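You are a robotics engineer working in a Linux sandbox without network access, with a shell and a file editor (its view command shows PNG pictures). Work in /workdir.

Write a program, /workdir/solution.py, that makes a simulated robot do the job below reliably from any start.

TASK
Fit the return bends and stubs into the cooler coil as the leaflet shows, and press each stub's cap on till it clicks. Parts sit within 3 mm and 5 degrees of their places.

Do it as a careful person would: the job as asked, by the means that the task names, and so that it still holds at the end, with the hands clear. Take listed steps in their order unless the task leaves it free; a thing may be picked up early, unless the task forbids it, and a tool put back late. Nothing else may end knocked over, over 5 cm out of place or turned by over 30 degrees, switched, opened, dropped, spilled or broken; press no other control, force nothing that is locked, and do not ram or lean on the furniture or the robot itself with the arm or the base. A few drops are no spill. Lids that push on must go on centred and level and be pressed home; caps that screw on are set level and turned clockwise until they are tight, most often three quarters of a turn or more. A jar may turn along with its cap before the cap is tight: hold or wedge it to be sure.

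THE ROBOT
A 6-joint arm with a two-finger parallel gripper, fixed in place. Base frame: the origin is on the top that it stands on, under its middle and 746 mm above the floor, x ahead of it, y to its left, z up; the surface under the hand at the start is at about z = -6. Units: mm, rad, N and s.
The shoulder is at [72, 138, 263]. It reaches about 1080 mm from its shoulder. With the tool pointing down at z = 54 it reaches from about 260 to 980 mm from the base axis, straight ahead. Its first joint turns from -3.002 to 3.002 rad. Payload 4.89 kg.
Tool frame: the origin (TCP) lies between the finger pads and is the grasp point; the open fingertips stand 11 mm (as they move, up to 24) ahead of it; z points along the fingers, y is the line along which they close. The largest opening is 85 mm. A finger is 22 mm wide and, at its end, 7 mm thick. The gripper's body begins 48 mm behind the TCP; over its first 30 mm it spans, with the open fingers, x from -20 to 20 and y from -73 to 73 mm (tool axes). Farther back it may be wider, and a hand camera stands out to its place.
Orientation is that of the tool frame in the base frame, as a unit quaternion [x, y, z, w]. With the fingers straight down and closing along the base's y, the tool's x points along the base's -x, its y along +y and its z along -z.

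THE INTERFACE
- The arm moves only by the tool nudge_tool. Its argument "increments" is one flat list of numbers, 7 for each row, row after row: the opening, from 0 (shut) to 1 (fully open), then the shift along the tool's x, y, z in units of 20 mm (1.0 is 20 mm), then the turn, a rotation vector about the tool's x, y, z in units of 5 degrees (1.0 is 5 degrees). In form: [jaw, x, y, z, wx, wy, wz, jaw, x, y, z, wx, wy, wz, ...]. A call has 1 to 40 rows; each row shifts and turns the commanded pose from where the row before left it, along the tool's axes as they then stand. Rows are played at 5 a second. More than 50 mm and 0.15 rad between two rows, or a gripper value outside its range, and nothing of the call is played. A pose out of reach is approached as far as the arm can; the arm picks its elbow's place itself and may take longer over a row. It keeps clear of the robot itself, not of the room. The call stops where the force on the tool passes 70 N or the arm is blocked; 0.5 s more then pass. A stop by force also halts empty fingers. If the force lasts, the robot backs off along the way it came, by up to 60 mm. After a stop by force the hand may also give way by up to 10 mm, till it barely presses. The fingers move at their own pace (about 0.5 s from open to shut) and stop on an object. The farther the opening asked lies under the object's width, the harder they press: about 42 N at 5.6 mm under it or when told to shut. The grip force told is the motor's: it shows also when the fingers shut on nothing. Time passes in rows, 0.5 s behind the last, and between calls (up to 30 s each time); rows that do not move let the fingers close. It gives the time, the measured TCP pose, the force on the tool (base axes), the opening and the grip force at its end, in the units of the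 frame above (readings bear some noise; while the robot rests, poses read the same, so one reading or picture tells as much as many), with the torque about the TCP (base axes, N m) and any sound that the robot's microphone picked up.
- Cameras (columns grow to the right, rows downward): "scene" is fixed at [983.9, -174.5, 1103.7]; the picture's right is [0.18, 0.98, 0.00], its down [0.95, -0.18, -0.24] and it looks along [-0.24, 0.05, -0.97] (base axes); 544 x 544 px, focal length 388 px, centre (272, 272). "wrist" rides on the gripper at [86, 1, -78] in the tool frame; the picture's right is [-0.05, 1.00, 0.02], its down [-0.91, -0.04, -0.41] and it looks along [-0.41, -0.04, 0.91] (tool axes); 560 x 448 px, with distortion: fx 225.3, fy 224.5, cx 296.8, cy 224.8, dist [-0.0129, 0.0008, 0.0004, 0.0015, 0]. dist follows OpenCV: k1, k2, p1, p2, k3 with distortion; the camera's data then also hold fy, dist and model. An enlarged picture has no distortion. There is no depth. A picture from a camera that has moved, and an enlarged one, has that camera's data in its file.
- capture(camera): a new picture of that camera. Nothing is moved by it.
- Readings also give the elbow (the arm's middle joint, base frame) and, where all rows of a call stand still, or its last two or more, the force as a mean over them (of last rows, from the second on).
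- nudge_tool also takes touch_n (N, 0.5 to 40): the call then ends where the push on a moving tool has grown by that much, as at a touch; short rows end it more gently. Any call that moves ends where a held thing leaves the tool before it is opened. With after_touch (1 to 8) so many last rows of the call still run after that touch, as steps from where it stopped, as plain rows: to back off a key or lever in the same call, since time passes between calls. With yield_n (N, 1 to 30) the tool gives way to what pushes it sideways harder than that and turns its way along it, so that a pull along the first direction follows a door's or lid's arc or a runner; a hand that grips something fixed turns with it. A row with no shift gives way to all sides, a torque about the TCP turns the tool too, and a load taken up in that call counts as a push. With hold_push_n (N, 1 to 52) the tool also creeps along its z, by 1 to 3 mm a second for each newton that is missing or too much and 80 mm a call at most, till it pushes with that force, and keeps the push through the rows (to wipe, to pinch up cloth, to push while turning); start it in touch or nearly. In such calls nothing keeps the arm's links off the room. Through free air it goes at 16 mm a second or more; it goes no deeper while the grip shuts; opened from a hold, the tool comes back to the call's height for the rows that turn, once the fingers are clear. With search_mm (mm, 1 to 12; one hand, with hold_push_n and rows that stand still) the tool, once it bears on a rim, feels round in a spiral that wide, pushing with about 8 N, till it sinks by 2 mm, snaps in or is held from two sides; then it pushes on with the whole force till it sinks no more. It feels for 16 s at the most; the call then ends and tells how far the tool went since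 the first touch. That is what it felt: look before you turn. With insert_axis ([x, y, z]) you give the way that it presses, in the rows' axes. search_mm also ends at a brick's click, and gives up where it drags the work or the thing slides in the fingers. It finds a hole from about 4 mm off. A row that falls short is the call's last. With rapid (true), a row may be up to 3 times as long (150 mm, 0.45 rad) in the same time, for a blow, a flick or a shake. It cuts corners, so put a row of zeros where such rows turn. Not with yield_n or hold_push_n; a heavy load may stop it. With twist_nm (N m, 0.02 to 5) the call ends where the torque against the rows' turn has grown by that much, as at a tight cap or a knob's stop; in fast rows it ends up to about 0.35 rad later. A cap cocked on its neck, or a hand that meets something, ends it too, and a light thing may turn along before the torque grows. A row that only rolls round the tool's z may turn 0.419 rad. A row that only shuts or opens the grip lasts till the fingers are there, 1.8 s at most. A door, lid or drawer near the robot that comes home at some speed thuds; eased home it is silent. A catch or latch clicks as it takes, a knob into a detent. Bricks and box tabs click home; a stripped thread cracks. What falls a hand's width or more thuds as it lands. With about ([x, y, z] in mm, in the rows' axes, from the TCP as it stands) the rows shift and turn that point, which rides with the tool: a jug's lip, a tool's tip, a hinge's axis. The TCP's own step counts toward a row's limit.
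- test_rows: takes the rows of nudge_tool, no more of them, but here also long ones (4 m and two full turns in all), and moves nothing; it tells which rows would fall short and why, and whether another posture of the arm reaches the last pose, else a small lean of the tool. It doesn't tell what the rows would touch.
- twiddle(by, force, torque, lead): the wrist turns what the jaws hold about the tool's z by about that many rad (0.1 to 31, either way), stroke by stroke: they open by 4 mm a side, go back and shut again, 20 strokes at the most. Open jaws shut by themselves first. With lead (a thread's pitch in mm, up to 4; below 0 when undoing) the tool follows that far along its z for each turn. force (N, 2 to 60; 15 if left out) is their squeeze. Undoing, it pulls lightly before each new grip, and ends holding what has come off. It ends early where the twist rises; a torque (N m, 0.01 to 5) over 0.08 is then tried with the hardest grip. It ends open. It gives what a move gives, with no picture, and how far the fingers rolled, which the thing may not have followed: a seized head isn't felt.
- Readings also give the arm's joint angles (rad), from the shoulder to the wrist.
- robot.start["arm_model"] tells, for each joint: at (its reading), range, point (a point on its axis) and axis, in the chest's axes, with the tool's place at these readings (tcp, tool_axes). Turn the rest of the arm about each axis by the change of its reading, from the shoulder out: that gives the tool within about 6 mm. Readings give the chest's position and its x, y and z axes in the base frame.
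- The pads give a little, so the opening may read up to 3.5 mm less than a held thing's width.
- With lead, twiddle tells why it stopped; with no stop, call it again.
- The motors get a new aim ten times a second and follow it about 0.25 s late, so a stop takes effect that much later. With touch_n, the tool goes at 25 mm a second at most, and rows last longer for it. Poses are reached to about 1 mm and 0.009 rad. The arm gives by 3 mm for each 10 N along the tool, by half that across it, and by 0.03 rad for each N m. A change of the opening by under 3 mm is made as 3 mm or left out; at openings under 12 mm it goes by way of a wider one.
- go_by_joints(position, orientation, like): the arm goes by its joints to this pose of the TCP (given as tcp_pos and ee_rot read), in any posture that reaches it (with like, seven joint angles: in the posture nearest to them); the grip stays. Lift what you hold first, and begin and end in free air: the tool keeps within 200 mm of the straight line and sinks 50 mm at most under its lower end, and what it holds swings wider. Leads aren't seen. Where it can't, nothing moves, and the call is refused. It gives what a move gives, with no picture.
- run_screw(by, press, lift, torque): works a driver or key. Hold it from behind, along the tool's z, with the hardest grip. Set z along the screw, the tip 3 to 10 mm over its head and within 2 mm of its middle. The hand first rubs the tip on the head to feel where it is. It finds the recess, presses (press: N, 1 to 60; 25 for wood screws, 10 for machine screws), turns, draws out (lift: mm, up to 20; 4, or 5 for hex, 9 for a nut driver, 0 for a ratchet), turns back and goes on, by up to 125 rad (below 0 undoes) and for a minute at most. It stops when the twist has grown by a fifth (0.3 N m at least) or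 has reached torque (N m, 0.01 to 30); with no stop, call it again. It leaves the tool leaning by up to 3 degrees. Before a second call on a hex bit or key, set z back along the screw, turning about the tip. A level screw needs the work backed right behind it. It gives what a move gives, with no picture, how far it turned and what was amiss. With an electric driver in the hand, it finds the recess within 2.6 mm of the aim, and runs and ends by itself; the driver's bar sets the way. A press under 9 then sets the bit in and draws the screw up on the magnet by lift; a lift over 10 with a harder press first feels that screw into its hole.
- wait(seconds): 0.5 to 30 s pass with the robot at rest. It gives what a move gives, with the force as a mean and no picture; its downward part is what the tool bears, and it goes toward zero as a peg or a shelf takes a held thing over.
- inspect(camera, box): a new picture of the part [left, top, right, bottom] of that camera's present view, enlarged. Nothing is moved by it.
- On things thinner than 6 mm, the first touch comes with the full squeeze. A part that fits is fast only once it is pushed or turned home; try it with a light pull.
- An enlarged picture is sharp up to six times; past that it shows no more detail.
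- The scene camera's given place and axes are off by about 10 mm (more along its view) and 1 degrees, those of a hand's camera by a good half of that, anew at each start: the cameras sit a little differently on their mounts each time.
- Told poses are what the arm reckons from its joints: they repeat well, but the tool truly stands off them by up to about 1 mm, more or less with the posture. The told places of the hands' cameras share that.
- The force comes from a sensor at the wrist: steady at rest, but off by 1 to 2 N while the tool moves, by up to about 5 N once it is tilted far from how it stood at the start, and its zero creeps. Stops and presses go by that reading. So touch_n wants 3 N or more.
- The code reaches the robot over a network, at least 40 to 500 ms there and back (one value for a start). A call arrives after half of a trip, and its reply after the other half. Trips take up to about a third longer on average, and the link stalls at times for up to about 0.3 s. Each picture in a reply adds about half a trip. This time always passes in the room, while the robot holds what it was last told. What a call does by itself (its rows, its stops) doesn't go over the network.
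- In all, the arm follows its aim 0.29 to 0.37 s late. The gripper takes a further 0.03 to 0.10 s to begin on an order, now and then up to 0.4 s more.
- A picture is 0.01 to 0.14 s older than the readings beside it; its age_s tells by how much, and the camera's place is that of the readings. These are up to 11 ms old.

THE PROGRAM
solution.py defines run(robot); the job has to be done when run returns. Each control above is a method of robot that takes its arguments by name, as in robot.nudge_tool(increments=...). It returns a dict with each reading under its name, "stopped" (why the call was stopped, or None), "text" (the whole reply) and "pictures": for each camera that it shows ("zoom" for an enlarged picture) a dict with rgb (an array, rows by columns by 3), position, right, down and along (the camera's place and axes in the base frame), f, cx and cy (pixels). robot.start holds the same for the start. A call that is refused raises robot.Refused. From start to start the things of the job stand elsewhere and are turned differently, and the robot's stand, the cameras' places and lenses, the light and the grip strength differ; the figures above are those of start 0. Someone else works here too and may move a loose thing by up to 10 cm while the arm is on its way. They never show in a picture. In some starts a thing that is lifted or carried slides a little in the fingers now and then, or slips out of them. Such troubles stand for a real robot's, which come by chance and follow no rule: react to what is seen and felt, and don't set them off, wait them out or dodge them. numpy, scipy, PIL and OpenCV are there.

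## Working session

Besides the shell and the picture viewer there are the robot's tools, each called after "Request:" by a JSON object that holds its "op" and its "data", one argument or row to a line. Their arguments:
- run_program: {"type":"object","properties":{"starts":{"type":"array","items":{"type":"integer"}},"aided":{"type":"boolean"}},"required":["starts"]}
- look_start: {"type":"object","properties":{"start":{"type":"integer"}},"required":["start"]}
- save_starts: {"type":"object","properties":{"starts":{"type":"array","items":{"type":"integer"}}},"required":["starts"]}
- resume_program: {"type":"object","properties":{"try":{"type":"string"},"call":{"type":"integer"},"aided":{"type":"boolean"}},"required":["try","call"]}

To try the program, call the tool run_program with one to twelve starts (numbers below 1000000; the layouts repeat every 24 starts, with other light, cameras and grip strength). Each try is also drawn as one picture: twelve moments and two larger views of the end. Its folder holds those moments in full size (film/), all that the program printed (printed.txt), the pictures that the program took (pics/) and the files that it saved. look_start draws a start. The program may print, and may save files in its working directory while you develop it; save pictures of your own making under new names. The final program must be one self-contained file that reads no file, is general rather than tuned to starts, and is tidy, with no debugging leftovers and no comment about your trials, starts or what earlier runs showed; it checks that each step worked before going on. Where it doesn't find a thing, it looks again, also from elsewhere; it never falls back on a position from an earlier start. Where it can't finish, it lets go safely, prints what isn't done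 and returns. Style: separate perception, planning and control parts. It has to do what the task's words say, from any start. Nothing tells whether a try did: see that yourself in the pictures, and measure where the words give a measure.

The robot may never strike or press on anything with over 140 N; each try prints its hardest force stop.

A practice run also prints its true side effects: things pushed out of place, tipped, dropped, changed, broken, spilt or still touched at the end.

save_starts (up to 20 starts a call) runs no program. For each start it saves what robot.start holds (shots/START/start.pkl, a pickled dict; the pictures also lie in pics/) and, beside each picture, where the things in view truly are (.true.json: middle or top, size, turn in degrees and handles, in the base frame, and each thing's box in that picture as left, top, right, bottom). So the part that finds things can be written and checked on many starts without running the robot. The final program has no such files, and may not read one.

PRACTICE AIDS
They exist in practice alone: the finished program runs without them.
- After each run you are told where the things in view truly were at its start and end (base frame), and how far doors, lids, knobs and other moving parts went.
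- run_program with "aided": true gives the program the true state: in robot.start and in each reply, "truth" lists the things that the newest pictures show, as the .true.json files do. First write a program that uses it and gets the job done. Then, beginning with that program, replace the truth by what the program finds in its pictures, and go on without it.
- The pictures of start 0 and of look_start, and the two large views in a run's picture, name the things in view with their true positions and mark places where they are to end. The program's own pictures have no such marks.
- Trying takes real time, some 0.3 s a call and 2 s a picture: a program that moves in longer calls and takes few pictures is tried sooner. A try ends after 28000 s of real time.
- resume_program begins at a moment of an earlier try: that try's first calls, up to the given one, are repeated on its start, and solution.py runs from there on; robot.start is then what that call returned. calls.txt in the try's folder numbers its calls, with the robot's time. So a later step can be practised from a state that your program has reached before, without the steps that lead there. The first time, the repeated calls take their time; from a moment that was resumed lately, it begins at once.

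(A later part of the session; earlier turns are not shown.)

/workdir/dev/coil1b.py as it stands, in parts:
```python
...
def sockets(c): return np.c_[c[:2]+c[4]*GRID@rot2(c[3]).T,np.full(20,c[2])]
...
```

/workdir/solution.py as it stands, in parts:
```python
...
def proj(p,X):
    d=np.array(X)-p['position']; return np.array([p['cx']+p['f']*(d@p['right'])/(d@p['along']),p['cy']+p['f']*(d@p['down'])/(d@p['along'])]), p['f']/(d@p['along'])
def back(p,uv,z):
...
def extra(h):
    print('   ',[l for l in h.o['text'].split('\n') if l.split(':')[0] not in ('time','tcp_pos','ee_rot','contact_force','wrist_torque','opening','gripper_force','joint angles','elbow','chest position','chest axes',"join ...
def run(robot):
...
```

View /workdir/v/a.png

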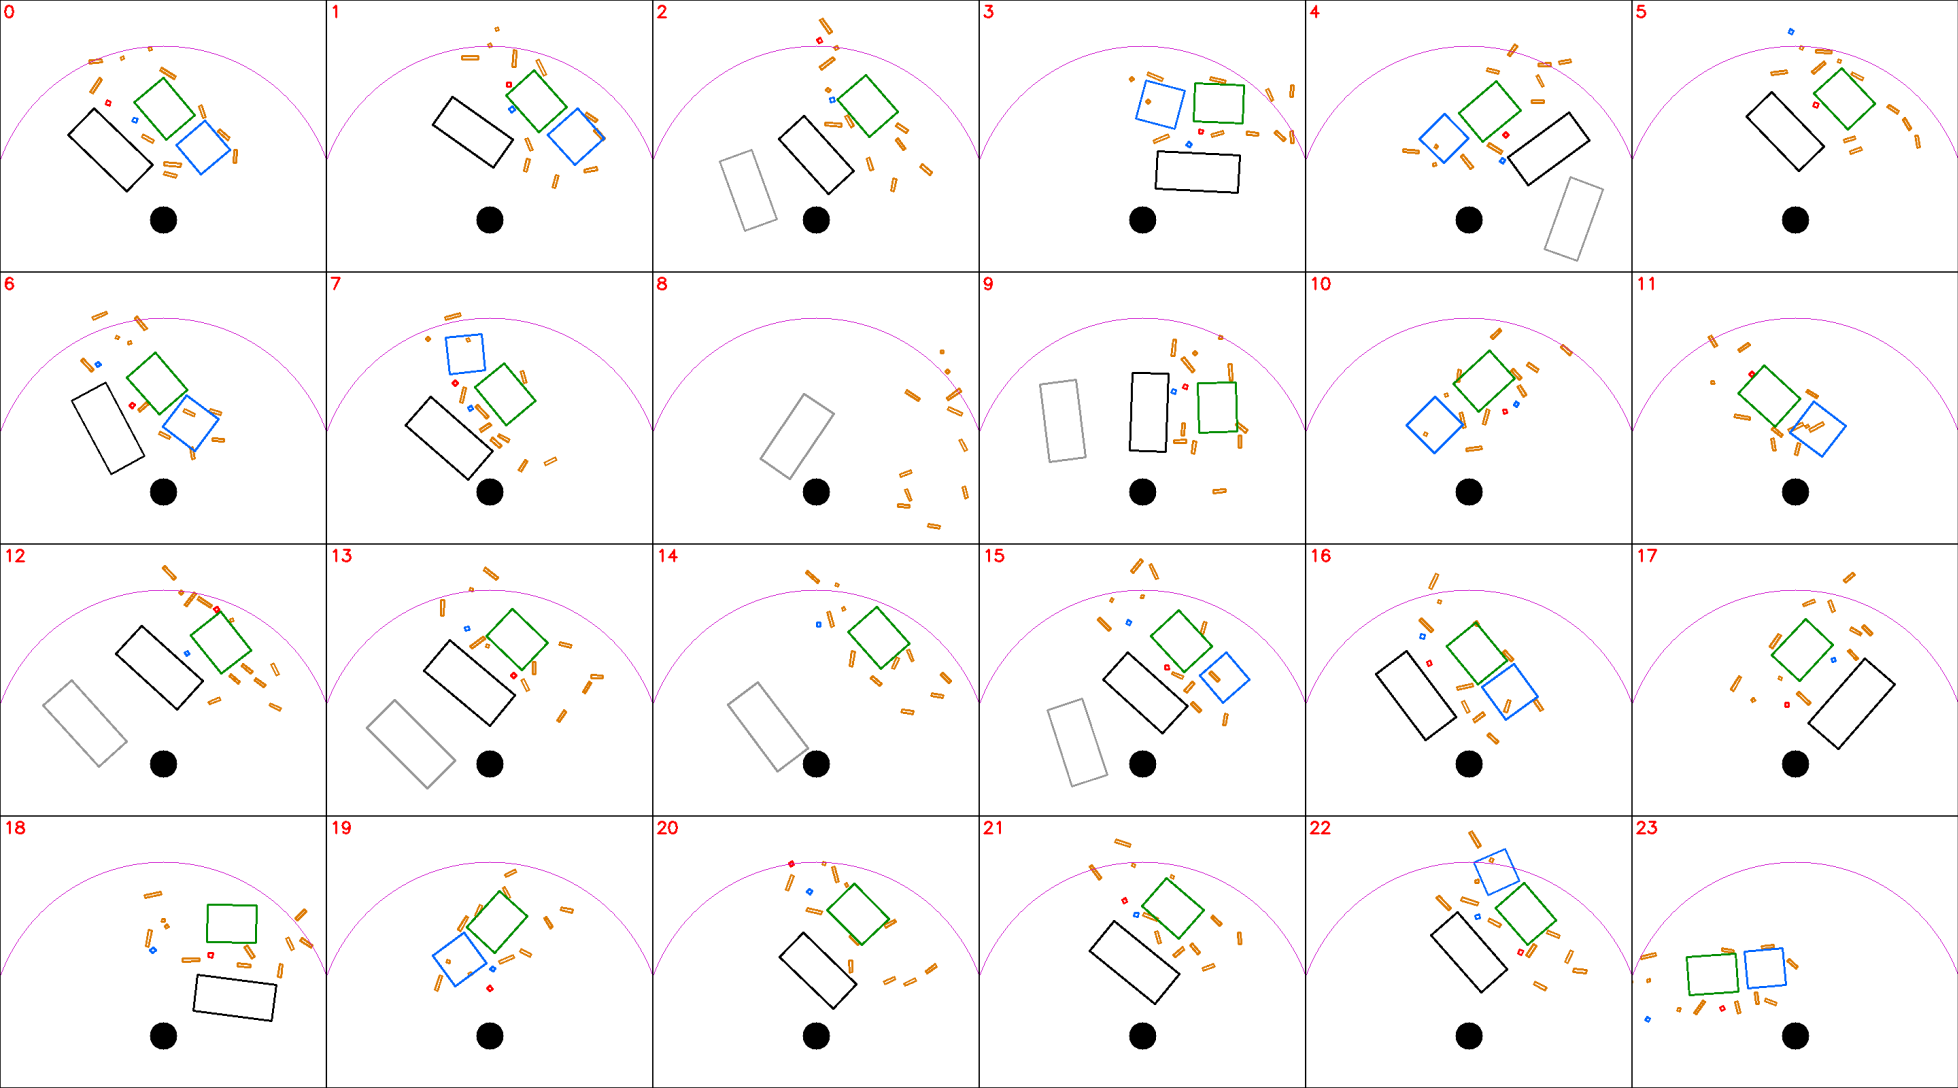

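```bash
mkdir -p /workdir/dev/src; cd /workdir/dev/src
cat > 00_head.py <<'E'
"""Fits return bends, stubs and caps into a cooler coil as its leaflet shows.

The file has four parts: shapes (what the things are like), perception (what the
pictures show), planning (grasps, viewpoints, paths) and control (what the robot does).
Lengths are in mm, angles in rad and forces in N. Poses are 4 x 4 matrices in the base frame.
"""
import copy
import itertools

import cv2
import numpy as np
from scipy import ndimage
from scipy.optimize import least_squares
from scipy.spatial import cKDTree
from scipy.spatial.transform import Rotation

# ======================================================================================
# Shapes
# ======================================================================================

UP = np.array([0.0, 0.0, 1.0])


def unit(v):
    v = np.asarray(v, float)
    return v / np.maximum(np.linalg.norm(v, axis=-1, keepdims=True), 1e-9)


def norm(v):
    return np.linalg.norm(v, axis=-1)


def wrap(angle):
    return (angle + np.pi) % (2 * np.pi) - np.pi


def angle_between(a, b):
    return np.arccos(np.clip(np.sum(unit(a) * unit(b), -1), -1, 1))


def turn(axis, angle):
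    """Rotation matrices about the x (0), y (1) or z (2) axis."""
    angle = np.asarray(angle, float)
    i, j = (axis + 1) % 3, (axis + 2) % 3
    m = np.zeros(angle.shape + (3, 3))
    m[..., axis, axis] = 1
    m[..., i, i] = m[..., j, j] = np.cos(angle)
    m[..., j, i] = np.sin(angle)
    m[..., i, j] = -np.sin(angle)
    return m


def from_rotvec(w):
    return Rotation.from_rotvec(w).as_matrix()


def to_rotvec(m):
    return Rotation.from_matrix(m).as_rotvec()


def make_pose(axes, place):
    axes, place = np.asarray(axes, float), np.asarray(place, float)
    pose = np.zeros(np.broadcast_shapes(axes.shape[:-2], place.shape[:-1]) + (4, 4))
    pose[..., :3, :3], pose[..., :3, 3], pose[..., 3, 3] = axes, place, 1
    return pose


def shifted(pose, shift):
    return make_pose(pose[..., :3, :3], pose[..., :3, 3] + shift)


def inverse(pose):
    return np.linalg.inv(pose)


def to_base(pose, points):
    """Points (n x 3) given in the frame of each pose, in the base frame."""
    return points @ np.swapaxes(pose[..., :3, :3], -1, -2) + pose[..., None, :3, 3]


def to_local(pose, points):
    return (points - pose[..., None, :3, 3]) @ pose[..., :3, :3]


def at(pose, point):
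    return pose[..., :3, :3] @ np.asarray(point, float) + pose[..., :3, 3]


def circle(radius, count):
    a = np.arange(count) * 2 * np.pi / count
    return radius * np.column_stack([np.cos(a), np.sin(a), np.zeros(count)])


def level_grid(xs, ys, z):
    x, y = np.meshgrid(xs, ys, indexing="ij")
    return np.stack([x, y, np.full(x.shape, float(z))], -1)


def box_distance(points, half):
    """Signed distance of points from a box about the origin."""
    d = np.abs(points) - half
    return norm(np.maximum(d, 0)) + np.minimum(d.max(-1), 0)


class Box:
    SIGNS = np.array(list(itertools.product((-1.0, 1.0), repeat=3)))

    def __init__(self, frame, low, high):
        self.half = np.abs(np.subtract(high, low)) / 2
        self.pose = make_pose(frame[:3, :3], at(frame, np.add(low, high) / 2))

    def corners(self):
        return to_base(self.pose, self.SIGNS * self.half)

    def distance(self, points):
        return box_distance((points - self.pose[:3, 3]) @ self.pose[:3, :3], self.half)

    def edge_points(self, spacing):
        c = self.corners()
        points = [c]
        for a, b in itertools.combinations(range(8), 2):
            if a ^ b in (1, 2, 4):
                points.append(np.linspace(c[a], c[b], int(norm(c[a] - c[b]) / spacing) + 2)[1:-1])
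        return np.vstack(points)


class Coil:
    """The coil. Its frame lies in the middle of the socket rims, the IN socket at -x, -y.

    The sizes here and those of the parts hold for a pitch of 50 mm and scale with it.
    """

    PITCH = 50.0
    COLUMNS, ROWS = 5, 4
    GRID = np.array([(i - 2, j - 1.5, 0) for j in range(4) for i in range(5)])
    INLET, OUTLET = 0, 4
    MOUTH_RADIUS = 9.5
    SOCKET_HEIGHT = 20.0
    SEAT_DEPTH = 12.0
    HEIGHT = 94.5

    def __init__(self, x, y, z, yaw, pitch):
        self.values = np.array([x, y, z, yaw, pitch])
        self.pose = make_pose(turn(2, yaw), [x, y, z])
        self.scale = pitch / self.PITCH
        self.sockets = to_base(self.pose, self.GRID * pitch)
        self.bench = z - self.HEIGHT * self.scale

    def boxes(self):
        s = self.scale
        return [Box(self.pose, np.array([-127, -105, -self.HEIGHT]) * s, np.array([127, 102, -self.SOCKET_HEIGHT]) * s),
                Box(self.pose, np.array([-142, -110, -self.HEIGHT]) * s, np.array([142, 107, 14 - self.HEIGHT]) * s)]


E
cat > 20_view.py <<'E'
# ======================================================================================
# Perception
# ======================================================================================


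class Mount:
    """How a camera truly sits against its told place: a shift and a turn in its own axes."""

    LEVER = 200.0

    def __init__(self, error=(0, 0, 0, 0, 0, 0)):
        self.set(error)

    def set(self, error):
        self.error = np.array(error, float)
        self.pose = make_pose(from_rotvec(self.error[3:] / self.LEVER), self.error[:3])


class View:
    """An undistorted picture with its camera; hand holds the gripper's boxes at that moment."""

    def __init__(self, picture, mount, hand=()):
        self.rgb = np.asarray(picture["rgb"], np.float32)
        axes = np.column_stack([picture["right"], picture["down"], picture["along"]])
        self.told = make_pose(Rotation.from_matrix(axes).as_matrix(), picture["position"])
        self.mount, self.hand = mount, hand
        self.f = float(picture["f"])
        self.centre = np.array([picture["cx"], picture["cy"]]) - 0.5
        self.size = np.array(self.rgb.shape[1::-1])

    @property
    def pose(self):
        return self.told @ self.mount.pose

    @property
    def eye(self):
        return self.pose[:3, 3]

    def with_mount(self, mount):
        other = copy.copy(self)
        other.mount = mount
        return other

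    def project(self, points):
        pose = self.pose
        d = (points - pose[:3, 3]) @ pose[:3, :3]
        return self.centre + self.f * d[..., :2] / np.maximum(d[..., 2:], 5.0)

    def pixel_size(self, points):
        pose = self.pose
        return (points - pose[:3, 3]) @ pose[:3, 2] / self.f

    def rays(self, pixels):
        xy = (np.asarray(pixels, float) - self.centre) / self.f
        return unit(np.concatenate([xy, np.ones(xy.shape[:-1] + (1,))], -1) @ self.pose[:3, :3].T)

    def on_level(self, pixels, z):
        rays = self.rays(pixels)
        return self.eye + rays * (z - self.eye[2]) / np.minimum(rays[..., 2:], -1e-3)

    def contains(self, pixels, margin=0):
        return np.all((pixels >= margin) & (pixels <= self.size - 1 - margin), -1)

    def sample(self, image, points, outside=0.0):
        return sample_pixels(image, self.project(points), outside)

    def log_channel(self, channel):
        return np.log(self.rgb[..., channel] + 15)


def sample_pixels(image, pixels, outside=0.0):
    return ndimage.map_coordinates(image, [pixels[..., 1], pixels[..., 0]], output=np.float32, order=1, cval=outside)


# ---------------------------------------------------------------- the coil

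def find_coil(view, rim_z):
    """Looks for the 5 x 4 pattern of dark sockets; gives (quality, rough Coil) or (0, None)."""
    cell = 3.0
    xs, ys = np.arange(-200, 1150, cell), np.arange(-1050, 1050, cell)
    plane = level_grid(xs, ys, rim_z - 7)
    green = view.log_channel(1)
    flat = view.sample(green, plane, float(np.median(green)))
    dark = cv2.GaussianBlur(flat, (0, 0), 16 / cell) - cv2.GaussianBlur(flat, (0, 0), 7.5 / cell)
    peaks = (dark == ndimage.maximum_filter(dark, 7)) & (dark > 0.03)
    if peaks.sum() < 12:
        return 0.0, None
    spots = plane[peaks][:, :2] @ [1, 1j]
    nearness = np.exp(-(ndimage.distance_transform_edt(~peaks) * cell / 7) ** 2)

    def near(z):
        return sample_pixels(nearness, np.stack([(z.imag - ys[0]) / cell, (z.real - xs[0]) / cell], -1))

    grid = Coil.GRID[:, :2] @ [1, 1j]
    gaps = np.concatenate([grid + 0.5, grid + 0.5j, grid + 0.5 + 0.5j])
    a, b = spots[cKDTree(plane[peaks]).query_pairs(3 * 58, output_type="ndarray")].T
    wide = np.abs(a - b) > 3 * 41
    if not wide.any():
        return 0.0, None
    steps = np.tile((b - a)[wide] / 3j, 5)
    middles = np.tile((a + b)[wide] / 2, 5) + steps * np.repeat(np.arange(-2, 3), wide.sum())
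    quality = (near(middles[:, None] + steps[:, None] * grid).mean(1)
               - near(middles[:, None] + steps[:, None] * gaps).mean(1))
    middle, step = middles[quality.argmax()], steps[quality.argmax()]
    for _ in range(2):
        offsets = np.abs((middle + step * grid)[:, None] - spots)
        hit = offsets.min(1) < 10
        if hit.sum() < 10:
            return 0.0, None
        middle, step = np.linalg.lstsq(np.column_stack([np.ones(hit.sum()), grid[hit]]),
                                       spots[offsets.argmin(1)[hit]], rcond=None)[0]
    coil = Coil(middle.real, middle.imag, rim_z, np.angle(step), abs(step))
    rings = coil.sockets[[Coil.INLET, Coil.OUTLET, -1 - Coil.INLET, -1 - Coil.OUTLET], None] + circle(13, 24) - 18 * UP
    redness = view.sample(view.log_channel(0) - view.log_channel(2), rings).mean(1)
    if redness @ [1, -1, -1, 1] < 0:
        coil = Coil(middle.real, middle.imag, rim_z, np.angle(-step), abs(step))
    return float(quality.max()), coil


def peak_of(response):
    """Sub-cell place of a map's highest value, from the map's middle."""
    i, j = np.add(np.unravel_index(response[1:-1, 1:-1].argmax(), np.subtract(response.shape, 2)), 1)
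    lines = response[i - 1:i + 2, j], response[i, j - 1:j + 2]
    fine = [np.clip((a - c) / min(2 * (a + c - 2 * b), -1e-9), -1, 1) for a, b, c in lines]
    return np.array([i, j]) + fine - np.subtract(response.shape, 1) / 2


def rim_responses(view, middles, radius, reach, blur, cell):
    """For each level rim, how well a dark mouth in a bright edge fits at each shift."""
    ring = np.arange(-int((radius + 3 * blur) / cell), int((radius + 3 * blur) / cell) + 1) * cell
    off = np.hypot(*np.meshgrid(ring, ring)) - radius
    template = (off * np.exp(-off ** 2 / (2 * blur ** 2)) / (off + radius + 0.01)).astype(np.float32)
    template /= np.abs(template).sum() / 2
    count = len(ring) // 2 + int(reach / cell)
    span = np.arange(-count, count + 1) * cell
    red = view.log_channel(0)
    responses = []
    for middle in middles:
        patch = view.sample(red, middle + level_grid(span, span, 0), float(red.mean()))
        patch = np.minimum(patch, np.percentile(patch, 60)).astype(np.float32)
        responses.append(cv2.matchTemplate(patch, template, cv2.TM_CCORR))
    return np.array(responses)


def find_rims(view, coil, reach, together=False):
    """Pixels of the socket rims' middles near where they are expected, and which of them are clear."""
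    cell, blur = (0.6, 1.3) if together else (0.25, 0.45)
    responses = rim_responses(view, coil.sockets, Coil.MOUTH_RADIUS * coil.scale, reach, blur, cell)
    if together:
        responses[:] = responses.mean(0)
    shifts = np.array([[*peak_of(r) * cell, 0] for r in responses])
    pixels = view.project(coil.sockets + shifts)
    strength = responses.max((1, 2))
    clear = view.contains(pixels, 20) & (together | (strength > max(0.08, 0.45 * np.median(strength))))
    return pixels, clear


def rim_errors(view, coil, rims):
    pixels, clear = rims
    return ((view.project(coil.sockets) - pixels) * view.pixel_size(coil.sockets)[:, None])[clear].ravel()


def fit_coil_and_mount(views, coil):
    """Fits the coil and the hand camera's mount to the rims in all views; gives both and the misfit."""
    values = np.concatenate([coil.values, views[0].mount.error])
    for reach, together in ((20, True), (8, True), (4, False), (1.5, False)):
        start = values.copy()
        rims = [find_rims(v.with_mount(Mount(values[5:])), Coil(*values[:5]), reach, together) for v in views]

        def errors(x):
            mount, guess = Mount(x[5:]), Coil(*x[:5])
            return np.concatenate([rim_errors(v.with_mount(mount), guess, r) for v, r in zip(views, rims)])

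        def with_prior(x):
            trust = 10.0 if together else 1.0
            return np.concatenate([errors(x), trust * x[5:] * np.repeat([0.03, 0.1], 3), 0.01 * (x - start)[:5]])

        values = least_squares(with_prior, values, loss="soft_l1", f_scale=1.0 if together else 0.25).x
    seen = sum(r[1].sum() for r in rims)
    misfit = np.percentile(np.abs(errors(values)), 80) if seen > 10 * len(views) else np.inf
    return Coil(*values[:5]), values[5:], misfit


E
cat > 40_arm.py <<'E'
# ======================================================================================
# Planning
# ======================================================================================

FULL_OPENING = 85.0
TOOL_DOWN = np.diag([-1.0, 1.0, -1.0])


def fingertip(opening):
    """How far the fingertips stand ahead of the TCP; they swing on a 57 mm link."""
    return np.sqrt(57.0 ** 2 - (opening / 2 - 6.3) ** 2) - 33.0


def gripper_boxes(opening, tool=np.eye(4)):
    """The two pads first, then the rest of the fingers and the gripper's body."""
    w, tip = opening / 2, fingertip(opening)
    fingers = [((-11, w, tip - 38), (11, w + 7, tip)),
               ((-8, w + 7, tip - 30), (8, w + 14, tip - 5)),
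               ((-14, w + 3, tip - 42), (14, w + 21, tip - 30)),
               ((-19, w, -48), (19, min(w + 36, 73), tip - 42))]
    boxes = [Box(tool, np.multiply(low, (1, side, 1)), np.multiply(high, (1, side, 1)))
             for low, high in fingers for side in (1, -1)]
    return boxes + [Box(tool, (-20, -73, -78), (20, 73, -48))]


def hand_boxes(opening):
    """The gripper with its housing and the camera, in the tool frame."""
    return gripper_boxes(opening) + [Box(np.eye(4), (-52, -60, -145), (45, 60, -78)),
                                     Box(np.eye(4), (45, -30, -125), (112, 30, -64))]


class Kinematics:
    """The arm in its elbow-up posture. Joints: base, shoulder, elbow and the three of the wrist."""

    JOINTS = [0, 1, 3, 4, 5, 6]
    SPIN_MARGIN = 0.08
    LEAST_ELBOW = 0.12
    NEAREST_WRIST = 175.0

    def __init__(self, start):
        model = start["arm_model"]
        points = np.array(model["point"], float)
        self.range = np.array(model["range"])[self.JOINTS]
        self.shoulder = points[0] + start["chest position"]
        local = (points - points[0]) @ turn(2, model["at"][0])
        self.upper_side, self.fore_side, self.wrist_side = local[[1, 3, 5], 1]
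        self.upper = norm((local[3] - local[1])[::2])
        self.fore = norm((local[4] - local[3])[::2])
        to_tcp = np.array(model["tcp"]) - points[5]
        self.wrist = -to_tcp @ model["axis"][5]
        self.tool = to_tcp @ model["axis"][6]
        self.span = np.sqrt(self.upper ** 2 + self.fore ** 2 + 2 * self.upper * self.fore * np.cos(self.LEAST_ELBOW))

    def _chain(self, q):
        base = turn(2, q[..., 0])
        side = base[..., 1]
        elbow = self.shoulder + (base @ turn(1, q[..., 1]))[..., 2] * self.upper
        wrist = elbow + (base @ turn(1, q[..., 1] + q[..., 2]))[..., 2] * self.fore
        pitched = base @ turn(1, q[..., 1] + q[..., 2] - q[..., 3])
        axes = pitched @ turn(0, np.pi / 2 - q[..., 4]) @ turn(2, -q[..., 5]) @ TOOL_DOWN
        knuckle = wrist + side * self.wrist_side + pitched[..., 0] * self.wrist
        return side, elbow, wrist, pitched[..., 0], knuckle, axes

    def forward(self, q):
        *_, knuckle, axes = self._chain(q)
        return make_pose(axes, knuckle + axes[..., 2] * self.tool)

    def aim(self, place, direction, spin):
        """Joints that put the TCP at a place with the fingers along a direction, and whether they do.

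        A place that is too far is drawn in toward the base at its own height.
        """
        knuckle = place - self.tool * direction - self.shoulder
        radius = np.maximum(norm(knuckle[..., :2]), self.wrist_side + 1)
        base = np.arctan2(knuckle[..., 1], knuckle[..., 0]) - np.arcsin(self.wrist_side / radius)
        d = np.einsum("...i,...ij->...j", direction, turn(2, base))
        pitch = np.arctan2(-d[..., 0], -d[..., 2])
        out = np.sqrt(radius ** 2 - self.wrist_side ** 2) - self.wrist * np.cos(pitch)
        up = np.clip(knuckle[..., 2] + self.wrist * np.sin(pitch), -self.span, self.span)
        fits = (np.hypot(out, up) <= self.span) & (out > self.NEAREST_WRIST) & (np.abs(d[..., 1]) < 0.9)
        out = np.minimum(out, np.sqrt(self.span ** 2 - up ** 2))
        cosine = (out ** 2 + up ** 2 - self.upper ** 2 - self.fore ** 2) / (2 * self.upper * self.fore)
        elbow = np.arccos(np.clip(cosine, -1, 1))
        lift = np.arctan2(out, up) - np.arctan2(self.fore * np.sin(elbow), self.upper + self.fore * np.cos(elbow))
        q = np.stack([base, lift, elbow, lift + elbow - pitch, np.pi / 2 - np.arcsin(d[..., 1]), spin + 0 * base], -1)
        return q, fits & np.all((q > self.range[:, 0] + 0.02) & (q < self.range[:, 1] - 0.02), -1)

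    def solve(self, pose):
        q, fits = self.aim(pose[..., :3, 3], pose[..., :3, 2], 0.0)
        x = np.einsum("...i,...ij->...j", pose[..., :3, 0], self.forward(q)[..., :3, :3])
        q[..., 5] = np.arctan2(x[..., 1], x[..., 0])
        return q, fits & (np.abs(q[..., 5]) < self.range[5, 1] - self.SPIN_MARGIN)

    def links(self, q):
        """The links as capsules (end, end, radius), the shoulder and the upper arm first."""
        side, elbow, wrist, ahead, knuckle, axes = self._chain(q)
        root = self.shoulder + 0 * side
        return [(root, root + side * (self.upper_side + 20), 62.0),
                (root + side * self.upper_side, elbow + side * self.upper_side, 50.0),
                (elbow + side * 20, elbow + side * (self.upper_side + 15), 60.0),
                (elbow + side * self.fore_side, wrist + side * self.fore_side, 40.0),
                (wrist - side * 20, wrist + side * self.wrist_side, 44.0),
                (knuckle - ahead * (self.wrist + 20), knuckle, 44.0),
                (knuckle - axes[..., 2] * 20, knuckle + axes[..., 2] * 100, 44.0)]


class Room:
    """What the robot has to keep clear of: the bench, boxes, and balls (x, y, z, radius)."""

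    def __init__(self, kinematics, bench, boxes=(), balls=()):
        self.kinematics, self.bench = kinematics, bench
        self.boxes = list(boxes)
        self.balls = np.vstack([np.zeros((0, 4)), *balls])
        edges = [b.edge_points(12.0) for b in self.boxes]
        self.spikes = np.vstack([self.balls, *[np.column_stack([e, np.zeros(len(e))]) for e in edges]])

    def distance(self, points, bench=True, balls=True):
        d = points[..., 2] - self.bench if bench else np.full(points.shape[:-1], 1e3)
        for box in self.boxes:
            d = np.minimum(d, box.distance(points))
        if balls and len(self.balls):
            gap, index = cKDTree(self.balls[:, :3]).query(points)
            d = np.minimum(d, gap - self.balls[index, 3])
        return d

    def arm_gap(self, q):
        """For each row of joints, the least gap between the links and the room or each other."""
        links = self.kinematics.links(q)
        gaps = []
        for a, b, radius in links[1:]:
            count = int(norm(b[0] - a[0]) / 22) + 2
            gaps.append(self.distance(np.linspace(a, b, count)).min(0) - radius)
        tool = self.kinematics.forward(q)
        column = (links[0][0] * [1, 1, 0], links[0][0], 78.0)
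        outer = [(at(tool, (80, 0, -90)), 48.0), (at(tool, (0, 0, -70)), 75.0), (at(tool, (0, 0, 0)), 35.0)]
        outer += [(end, radius) for link in links[4:] for end, radius in ((link[0], link[2]), (link[1], link[2]))]
        for (a, b, radius), (middle, size) in itertools.product((column, links[0], links[1]), outer):
            share = np.clip(np.sum((middle - a) * (b - a), -1) / np.sum((b - a) ** 2, -1), 0, 1)
            gaps.append(norm(middle - a - share[:, None] * (b - a)) - radius - size)
        return np.min(gaps, 0)

    def hand_gap(self, tools, opening):
        """For each tool pose, the least gap between the hand and the things on the bench."""
        gaps = np.full(len(tools), 60.0)
        for box in hand_boxes(opening):
            gaps = np.minimum(gaps, self.distance(to_base(tools, box.corners()), False, False).min(1))
            if len(self.spikes):
                poses = tools @ box.pose
                near = cKDTree(poses[:, :3, 3]).sparse_distance_matrix(
                    cKDTree(self.spikes[:, :3]), norm(box.half) + 40, output_type="ndarray")
                i, spikes = near["i"], self.spikes[near["j"]]
                local = np.einsum("ni,nij->nj", spikes[:, :3] - poses[i, :3, 3], poses[i, :3, :3])
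                np.minimum.at(gaps, i, box_distance(local, box.half) - spikes[:, 3])
        return gaps

    def hand_height(self, tools, opening):
        """For each tool pose, how high the hand's lowest corner is over the bench."""
        corners = np.vstack([box.corners() for box in hand_boxes(opening)])
        return to_base(tools, corners)[..., 2].min(1) - self.bench

    def gap(self, q, opening, load=None):
        """The least gap of arm, hand and load (balls in the tool frame) for each row of joints."""
        tools = self.kinematics.forward(q)
        gaps = [self.arm_gap(q), self.hand_gap(tools, opening), self.hand_height(tools, opening)]
        if load is not None:
            gaps.append((self.distance(to_base(tools, load[:, :3])) - load[:, 3]).min(1))
        return np.min(gaps, 0)


def joint_line(kinematics, first, last, step=12.0):
    """Joints along the TCP's straight way between two (place, direction, spin)."""
    count = max(norm(last[0] - first[0]) / step, angle_between(first[1], last[1]) / 0.04,
                abs(last[2] - first[2]) / 0.04)
    places, directions, spins = (np.linspace(a, b, int(count) + 2) for a, b in zip(first, last))
    outward = places[:, :2] - kinematics.shoulder[:2]
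    least = min(norm(outward[0]), norm(outward[-1]), 380.0)
    places[:, :2] += unit(outward) * np.maximum(least - norm(outward), 0)[:, None]
    return kinematics.aim(places, unit(directions), spins)[0]


def plan_path(room, start, goal, opening, load=None, margin=22.0):
    """Joints of the lowest clear way up, across and down between two rows of joints, or None."""
    kinematics = room.kinematics
    ends = np.array([start, goal])
    a, b = ((pose[:3, 3], pose[:3, 2], q[5]) for pose, q in zip(kinematics.forward(ends), ends))
    end_gaps = room.gap(ends, opening, load)
    top = max(a[0][2], b[0][2])
    routes = [[a, b]] if norm(a[0] - b[0]) < 220 else []
    for height in [top] + [h for h in (110, 160, 210, 260, 320, 380, 450, 520) if h > top]:
        routes.append([a, ([*a[0][:2], height], *a[1:]), ([*b[0][:2], height], *b[1:]), b])
    best, best_slack = None, -np.inf
    for route in routes:
        route = [(np.array(place), direction, spin) for place, direction, spin in route]
        path = np.vstack([joint_line(kinematics, u, v) for u, v in zip(route, route[1:])])
        places = kinematics.forward(path)[:, :3, 3]
        near_ends = [gap - 2 + 0.1 * norm(places - end[0]) for gap, end in zip(end_gaps, (a, b))]
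        gaps = room.gap(path, opening, load)
        slack = (gaps - np.minimum(margin, np.min(near_ends, 0))).min()
        if slack >= 0:
            return path
        if slack > best_slack and gaps.min() >= min(5.0, end_gaps.min() - 1):
            best, best_slack = path, slack
    return best


def tool_axes(direction, yaw):
    """Tool axes with the fingers along a direction, leant there from straight down at a yaw."""
    direction, yaw = np.broadcast_arrays(direction, np.asarray(yaw)[..., None])
    lean = unit(np.cross(-UP, direction)) * angle_between(-UP, direction)[..., None]
    return from_rotvec(lean.reshape(-1, 3)).reshape(lean.shape + (3,)) @ turn(2, yaw[..., 0]) @ TOOL_DOWN


def cone(leans, count):
    """Directions that lean from straight down by the given angles, all round."""
    return np.vstack([circle(np.sin(lean), count if lean else 1) - np.cos(lean) * UP for lean in leans])


def plan_viewpoint(room, camera, joints, target, sights, distance, opening, costs=0.0, spin=None, least_gap=20.0):
    """A tool pose from which the hand camera sees a target along one of some lines of sight.

    camera is the camera's place in the tool frame. The target is kept in the part of the
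    picture that the fingers leave free; upright poses near the present joints are preferred.
    """
    kinematics = room.kinematics
    bearings = unit([(np.tan(x), np.tan(y), 1) for x in (-0.35, -0.15, 0.05) for y in (-0.4, 0, 0.4)])
    facing = np.swapaxes(TOOL_DOWN @ tool_axes(bearings @ TOOL_DOWN, 0.0), -1, -2)
    yaws = np.arange(24) * np.pi / 12
    axes = tool_axes(sights[:, None], yaws[None])[:, :, None] @ facing
    eyes = (target - distance * sights)[:, None, None]
    poses = make_pose(axes, eyes - axes @ camera).reshape(-1, 4, 4)
    q, fits = kinematics.solve(poses)
    cost = np.repeat(costs + np.zeros(len(sights)), len(yaws) * len(bearings))
    cost += angle_between(poses[:, :3, 2], -UP) + norm(poses[:, :3, 3] - kinematics.forward(joints)[:3, 3]) / 600
    cost += 0.4 * np.abs(q[:, 5] - joints[5]) if spin is None else 2.0 * np.abs(q[:, 5] - spin)
    order = np.flatnonzero(fits)[np.argsort(cost[fits])]
    for first in range(0, len(order), 80):
        batch = order[first:first + 80]
        clear = room.gap(q[batch], opening) > least_gap
        if clear.any():
            return poses[batch[clear.argmax()]]
    return None


E
cat > 60_ctl.py <<'E'
# ======================================================================================
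# Control
# ======================================================================================


class Trouble(Exception):
    """A step did not work out."""


class Arm:
    """Moves the tool and takes pictures. Keeps the commanded pose, from which rows are counted."""

    ROW_SHIFT, ROW_TURN, MAX_ROWS = 46.0, 0.14, 40

    def __init__(self, robot):
        self.robot = robot
        self.kinematics = Kinematics(robot.start)
        self._read(robot.start)
        self.aim = self.pose
        self.jaw = min(self.opening, FULL_OPENING)
        self.mounts = {"wrist": Mount(), "scene": Mount()}
        self.frames = {name: View(robot.start["pictures"][name], mount) for name, mount in self.mounts.items()}
        self.camera_on_tool = inverse(self.pose) @ self.frames["wrist"].told
        self.heard = []

    def _read(self, reply):
        self.pose = make_pose(Rotation.from_quat(reply["ee_rot"]).as_matrix(), reply["tcp_pos"])
        self.joints = np.array(reply["joint angles"], float)[Kinematics.JOINTS]
        self.opening = float(reply["opening"])
        self.force = np.array(reply.get("mean force", reply["contact_force"]), float)
        self.stopped = reply["stopped"]

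    def play(self, poses, **options):
        """Moves the commanded pose through these poses, a row each; tells whether all were played."""
        for first in range(0, len(poses), self.MAX_ROWS):
            batch = np.array([self.aim, *poses[first:first + self.MAX_ROWS]])
            steps = inverse(batch[:-1]) @ batch[1:]
            rows = np.column_stack([np.full(len(steps), self.jaw / FULL_OPENING), steps[:, :3, 3] / 20,
                                    to_rotvec(steps[:, :3, :3]) / np.radians(5)])
            reply = self.robot.nudge_tool(increments=rows.round(5).ravel().tolist(), **options)
            self._read(reply)
            self.heard += [line for line in reply["text"].splitlines() if line.startswith("heard")]
            if self.stopped or options.get("hold_push_n"):
                self.aim = self.pose
                return not self.stopped
            self.aim = batch[-1]
        return True

    def follow(self, path):
        """Plays a path of joints in as few rows as its bends allow."""
        poses = self.kinematics.forward(path)
        kept, last = [], self.aim
        for i, pose in enumerate(poses[:-1]):
            step = inverse(last) @ poses[i + 1]
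            heading = pose[:3, 3] - last[:3, 3]
            onward = poses[min(i + 2, len(poses) - 1), :3, 3] - pose[:3, 3]
            corner = min(norm(heading), norm(onward)) > 3 and angle_between(heading, onward) > 0.9
            if corner or norm(step[:3, 3]) > self.ROW_SHIFT or norm(to_rotvec(step[:3, :3])) > self.ROW_TURN:
                kept.append(pose)
                last = pose
        return self.play(kept + [poses[-1]])

    def line(self, goal, step=25.0, rest=0, **options):
        """Moves the commanded pose straight to a goal, by step mm a row."""
        shift = goal[:3, 3] - self.aim[:3, 3]
        rotvec = to_rotvec(self.aim[:3, :3].T @ goal[:3, :3])
        count = int(max(norm(shift) / step, norm(rotvec) / self.ROW_TURN)) + 1
        shares = np.arange(1, count + 1)[:, None] / count
        poses = make_pose(self.aim[:3, :3] @ from_rotvec(shares * rotvec), self.aim[:3, 3] + shares * shift)
        return self.play([*poses, *[goal] * rest], **options)

    def travel(self, room, goal, load=None):
        """Goes to a pose in free air by a way that keeps clear of the room."""
        joints, fits = self.kinematics.solve(goal)
        opening = self.opening if load is not None else max(self.opening, self.jaw)
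        path = plan_path(room, self.joints, joints, opening, load) if fits else None
        if path is None:
            raise Trouble("there is no clear way for the arm")
        if not self.follow(path):
            raise Trouble(f"the arm stopped on its way ({self.stopped})")

    def look(self, target, radius, camera="wrist"):
        """An enlarged view of a ball about a target."""
        frame = copy.copy(self.frames[camera])
        if camera == "wrist":
            frame.told = self.pose @ self.camera_on_tool
        sight = tool_axes(unit(target - frame.eye), 0.0)
        pixels = frame.project(target + circle(radius, 16) @ sight.T)
        low = np.clip(pixels.min(0), 0, frame.size - 40)
        return self.enlarge(camera, [*low, *np.clip(pixels.max(0), low + 40, frame.size)])

    def enlarge(self, camera, box):
        reply = self.robot.inspect(camera=camera, box=[int(round(edge)) for edge in box])
        return View(reply["pictures"]["zoom"], self.mounts[camera], gripper_boxes(self.opening, self.pose))


E
cd /workdir; cat > dev/rec.py <<'E'


import pickle as _pickle, time as _time, traceback as _tb
class _Rec:
    def __init__(s, robot):
        s._r = robot; s.start = robot.start; s.Refused = robot.Refused; s.log = [('start', {}, robot.start)]
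    def __getattr__(s, name):
        f = getattr(s._r, name)
        def call(**kw):
            o = f(**kw); s.log.append((name, kw, o))
            hs = [l for l in o['text'].splitlines() if l.startswith('heard')]
            if hs or (o['stopped'] and 'as much as was asked' not in o['stopped']): print('   #%d' % (len(s.log) - 1), 't', o.get('time'), hs, o['stopped'], o.get('tcp_pos'))
            return o
        return call
_run = run
_REC = [None]
def DBG(*a):
    print('#%d' % (len(_REC[0].log) - 1), *[np.round(x, 2).tolist() if isinstance(x, (np.ndarray, float, np.floating)) else x for x in a])
def run(robot):
    r = _REC[0] = _Rec(robot); t = _time.process_time()
    try: _run(r)
    except Exception: print(_tb.format_exc()); raise
    finally:
        _pickle.dump(r.log, open('log.pkl', 'wb')); print('cpu', round(_time.process_time() - t), 'calls', len(r.log)); print(' ' * 1500)
E
cat > dev/collect.py <<'E'
def run(robot):
    arm = Arm(robot); kin = arm.kinematics
    high = Room(kin, 0.0)
    arm.line(shifted(arm.aim, (440 - arm.pose[2, 3]) * UP), 45)
    arm.travel(high, make_pose(TOOL_DOWN, [430, 60, 520]))
    best = (0, None)
    for x, y in ((122, 122), (0, 0), (244, 0), (0, 244), (244, 244)):
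        q, coil = find_coil(arm.enlarge('scene', [x, y, x + 300, y + 300]), 88.0)
        DBG('scene', q, coil and coil.values)
        if q > 0.7: break
    cam = arm.camera_on_tool[:3, 3]
    def over(p, z=470.0):
        out = p[:2] - kin.shoulder[:2]; r = np.clip(norm(out) + 60, 400, 760)
        return make_pose(tool_axes(-UP, np.arctan2(out[1], out[0])), [*(kin.shoulder[:2] + unit(out) * r), z])
    arm.travel(high, over(coil.pose[:3, 3], 400))
    first = arm.look(coil.pose[:3, 3], 190)
    q, coil = find_coil(first, 88.0); DBG('wrist', q, coil.values)
    for x, y in ((-440, 40), (-220, 160), (0, 0), (220, 160), (440, 40)):
        arm.travel(high, over(at(coil.pose, (x, y, 0))))
        arm.enlarge('wrist', [100, 0, 460, 286]); DBG('survey')
    T = at(coil.pose, (110, 310, 0))
    for x in (220, -80):
        pose = plan_viewpoint(Room(kin, 0., [Box(np.eye(4), (250, -1500, 0), (1500, 1500, 300))]), cam, arm.joints, T, unit(T - at(coil.pose, (x, 60, 380)) + circle(50, 8)), 470.0, 85.0)
        if pose is None: DBG('no pose'); continue
        arm.travel(high, pose); arm.look(T, 280); DBG('leaflet')
    room = Room(kin, coil.bench, coil.boxes() + [Box(coil.pose, (-330, 220, -90), (330, 330, 60)), Box(coil.pose, (-260, 330, -90), (260, 480, 200))])
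    views = [first]
    mid = coil.pose[:3, 3]
    for dist, lean, az, spin in ((260, 0.0, 0, 1.6), (170, 0.35, 1.57, 0.8), (260, 0.6, 0, 0.0), (170, 0.0, 0, -0.8), (260, 0.6, -1.57, -1.2), (200, 0.45, 3.14, -1.8)):
        out = mid - kin.shoulder; a = np.arctan2(out[1], out[0]) + az
        want = np.array([np.sin(lean) * np.cos(a), np.sin(lean) * np.sin(a), -np.cos(lean)])
        sights = np.vstack([want, cone((0, .3, .6), 8)])
        pose = plan_viewpoint(room, cam, arm.joints, mid, sights, dist, 85.0, 3 * angle_between(sights, want), spin)
        arm.travel(room, pose); arm.line(arm.aim); views.append(arm.look(mid, 135)); DBG('cal', pose[:3, 2], pose[:3, 3], arm.pose[:3, 3] - pose[:3, 3], arm.joints - kin.solve(arm.pose)[0])
    coil, err, mis = fit_coil_and_mount(views, coil)
    DBG('coil', coil.values, err, mis, coil.bench)
    arm.travel(room, make_pose(TOOL_DOWN, [430, 60, 520]))
    arm.look(at(coil.pose, (20, 340, 40)), 300, 'scene')
E
cat dev/src/*.py dev/collect.py dev/rec.py > solution.py
python3 - <<'E'
import pickle,sys; sys.path.insert(0,'.')
from solution import *
d=pickle.load(open('shots/0/start.pkl','rb')); k=Kinematics(d); print(vars(k))
S=pickle.load(open('runs/005_start13/shots.pkl','rb'))
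for s in S[::3]:
    q=np.array(s['q'])[k.JOINTS]; P=k.forward(q); print((P[:3,3]-s['p']).round(1),to_rotvec(P[:3,:3].T@s['R']).round(4),(k.solve(make_pose(s['R'],s['p']))[0]-q).round(3))
import time; t=time.time()
coil=Coil(729,-151,85,.8,48); room=Room(k,-5,coil.boxes())
sights=cone((0,.3,.6),8)
p=plan_viewpoint(room,np.array([80,0,-77.]),q*[1,1,1,1,1,0],coil.pose[:3,3],sights,200.,85.,3*angle_between(sights,sights[12])); print(p.round(2),unit(coil.pose[:3,3]-at(p,[80,0,-77])),sights[12],unit(at(inverse(p),coil.pose[:3,3])-[80,0,-77]),time.time()-t)
print(len(plan_path(room,q,k.solve(p)[0],85.)),time.time()-t)
E
```

```text
{'range': array([[-2.96706,  2.96706],
       [-1.65806,  1.95477],
       [ 0.03491,  2.86234],
       [-1.15192,  4.76475],
       [-2.96706,  2.96706],
       [-3.05433,  3.05433]]), 'shoulder': array([ 59.9,   0. , 262.9]), 'upper_side': np.float64(137.98844027522415), 'fore_side': np.float64(6.947331128576771), 'wrist_side': np.float64(133.94419276704411), 'upper': np.float64(425.0840478230352), 'fore': np.float64(392.0604519235171), 'wrist': np.float64(99.97012999999998), 'tool': np.float64(242.05025000000003), 'span': np.float64(815.6764845656297)}
[-0.5  0.1  0.6] [-0.0002  0.0001  0.    ] [-0.     0.002 -0.     0.001 -0.    -0.   ]
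[-0.4  0.7 -0.5] [ 0.0014 -0.0014  0.0012] [-0.    -0.    -0.001  0.001  0.001  0.001]
[-0.4  0.  -0.4] [ 0.0004  0.0004 -0.0001] [ 0.     0.    -0.002 -0.002  0.001  0.   ]
[ 0.  -0.1 -0.1] [-0.0007 -0.0011 -0.0005] [-0.     0.    -0.001 -0.002 -0.001 -0.001]
[-0.2 -0.7 -0.2] [ 0.0018  0.     -0.0006] [ 0.    -0.001  0.001  0.001 -0.002 -0.   ]
[0.2 0.5 0.2] [ 0.0001 -0.0006  0.0017] [-0.001  0.    -0.    -0.     0.     0.001]
[-0.4 -0.5 -0.8] [-0.0004 -0.0018 -0.0004] [ 0.001 -0.001 -0.001  0.    -0.001  0.   ]
[[-9.2000e-01 -2.9000e-01 -2.7000e-01  8.6193e+02]
 [-3.1000e-01  9.5000e-01  5.0000e-02 -2.0237e+02]
 [ 2.4000e-01  1.3000e-01 -9.6000e-01  1.5679e+02]
 [ 0.0000e+00  0.0000e+00  0.0000e+00  1.0000e+00]] [-0.39926252  0.39926252 -0.82533561] [-0.39926252  0.39926252 -0.82533561] [0.04604258 0.38900536 0.92008419] 0.010041475296020508
36 0.01690053939819336
```

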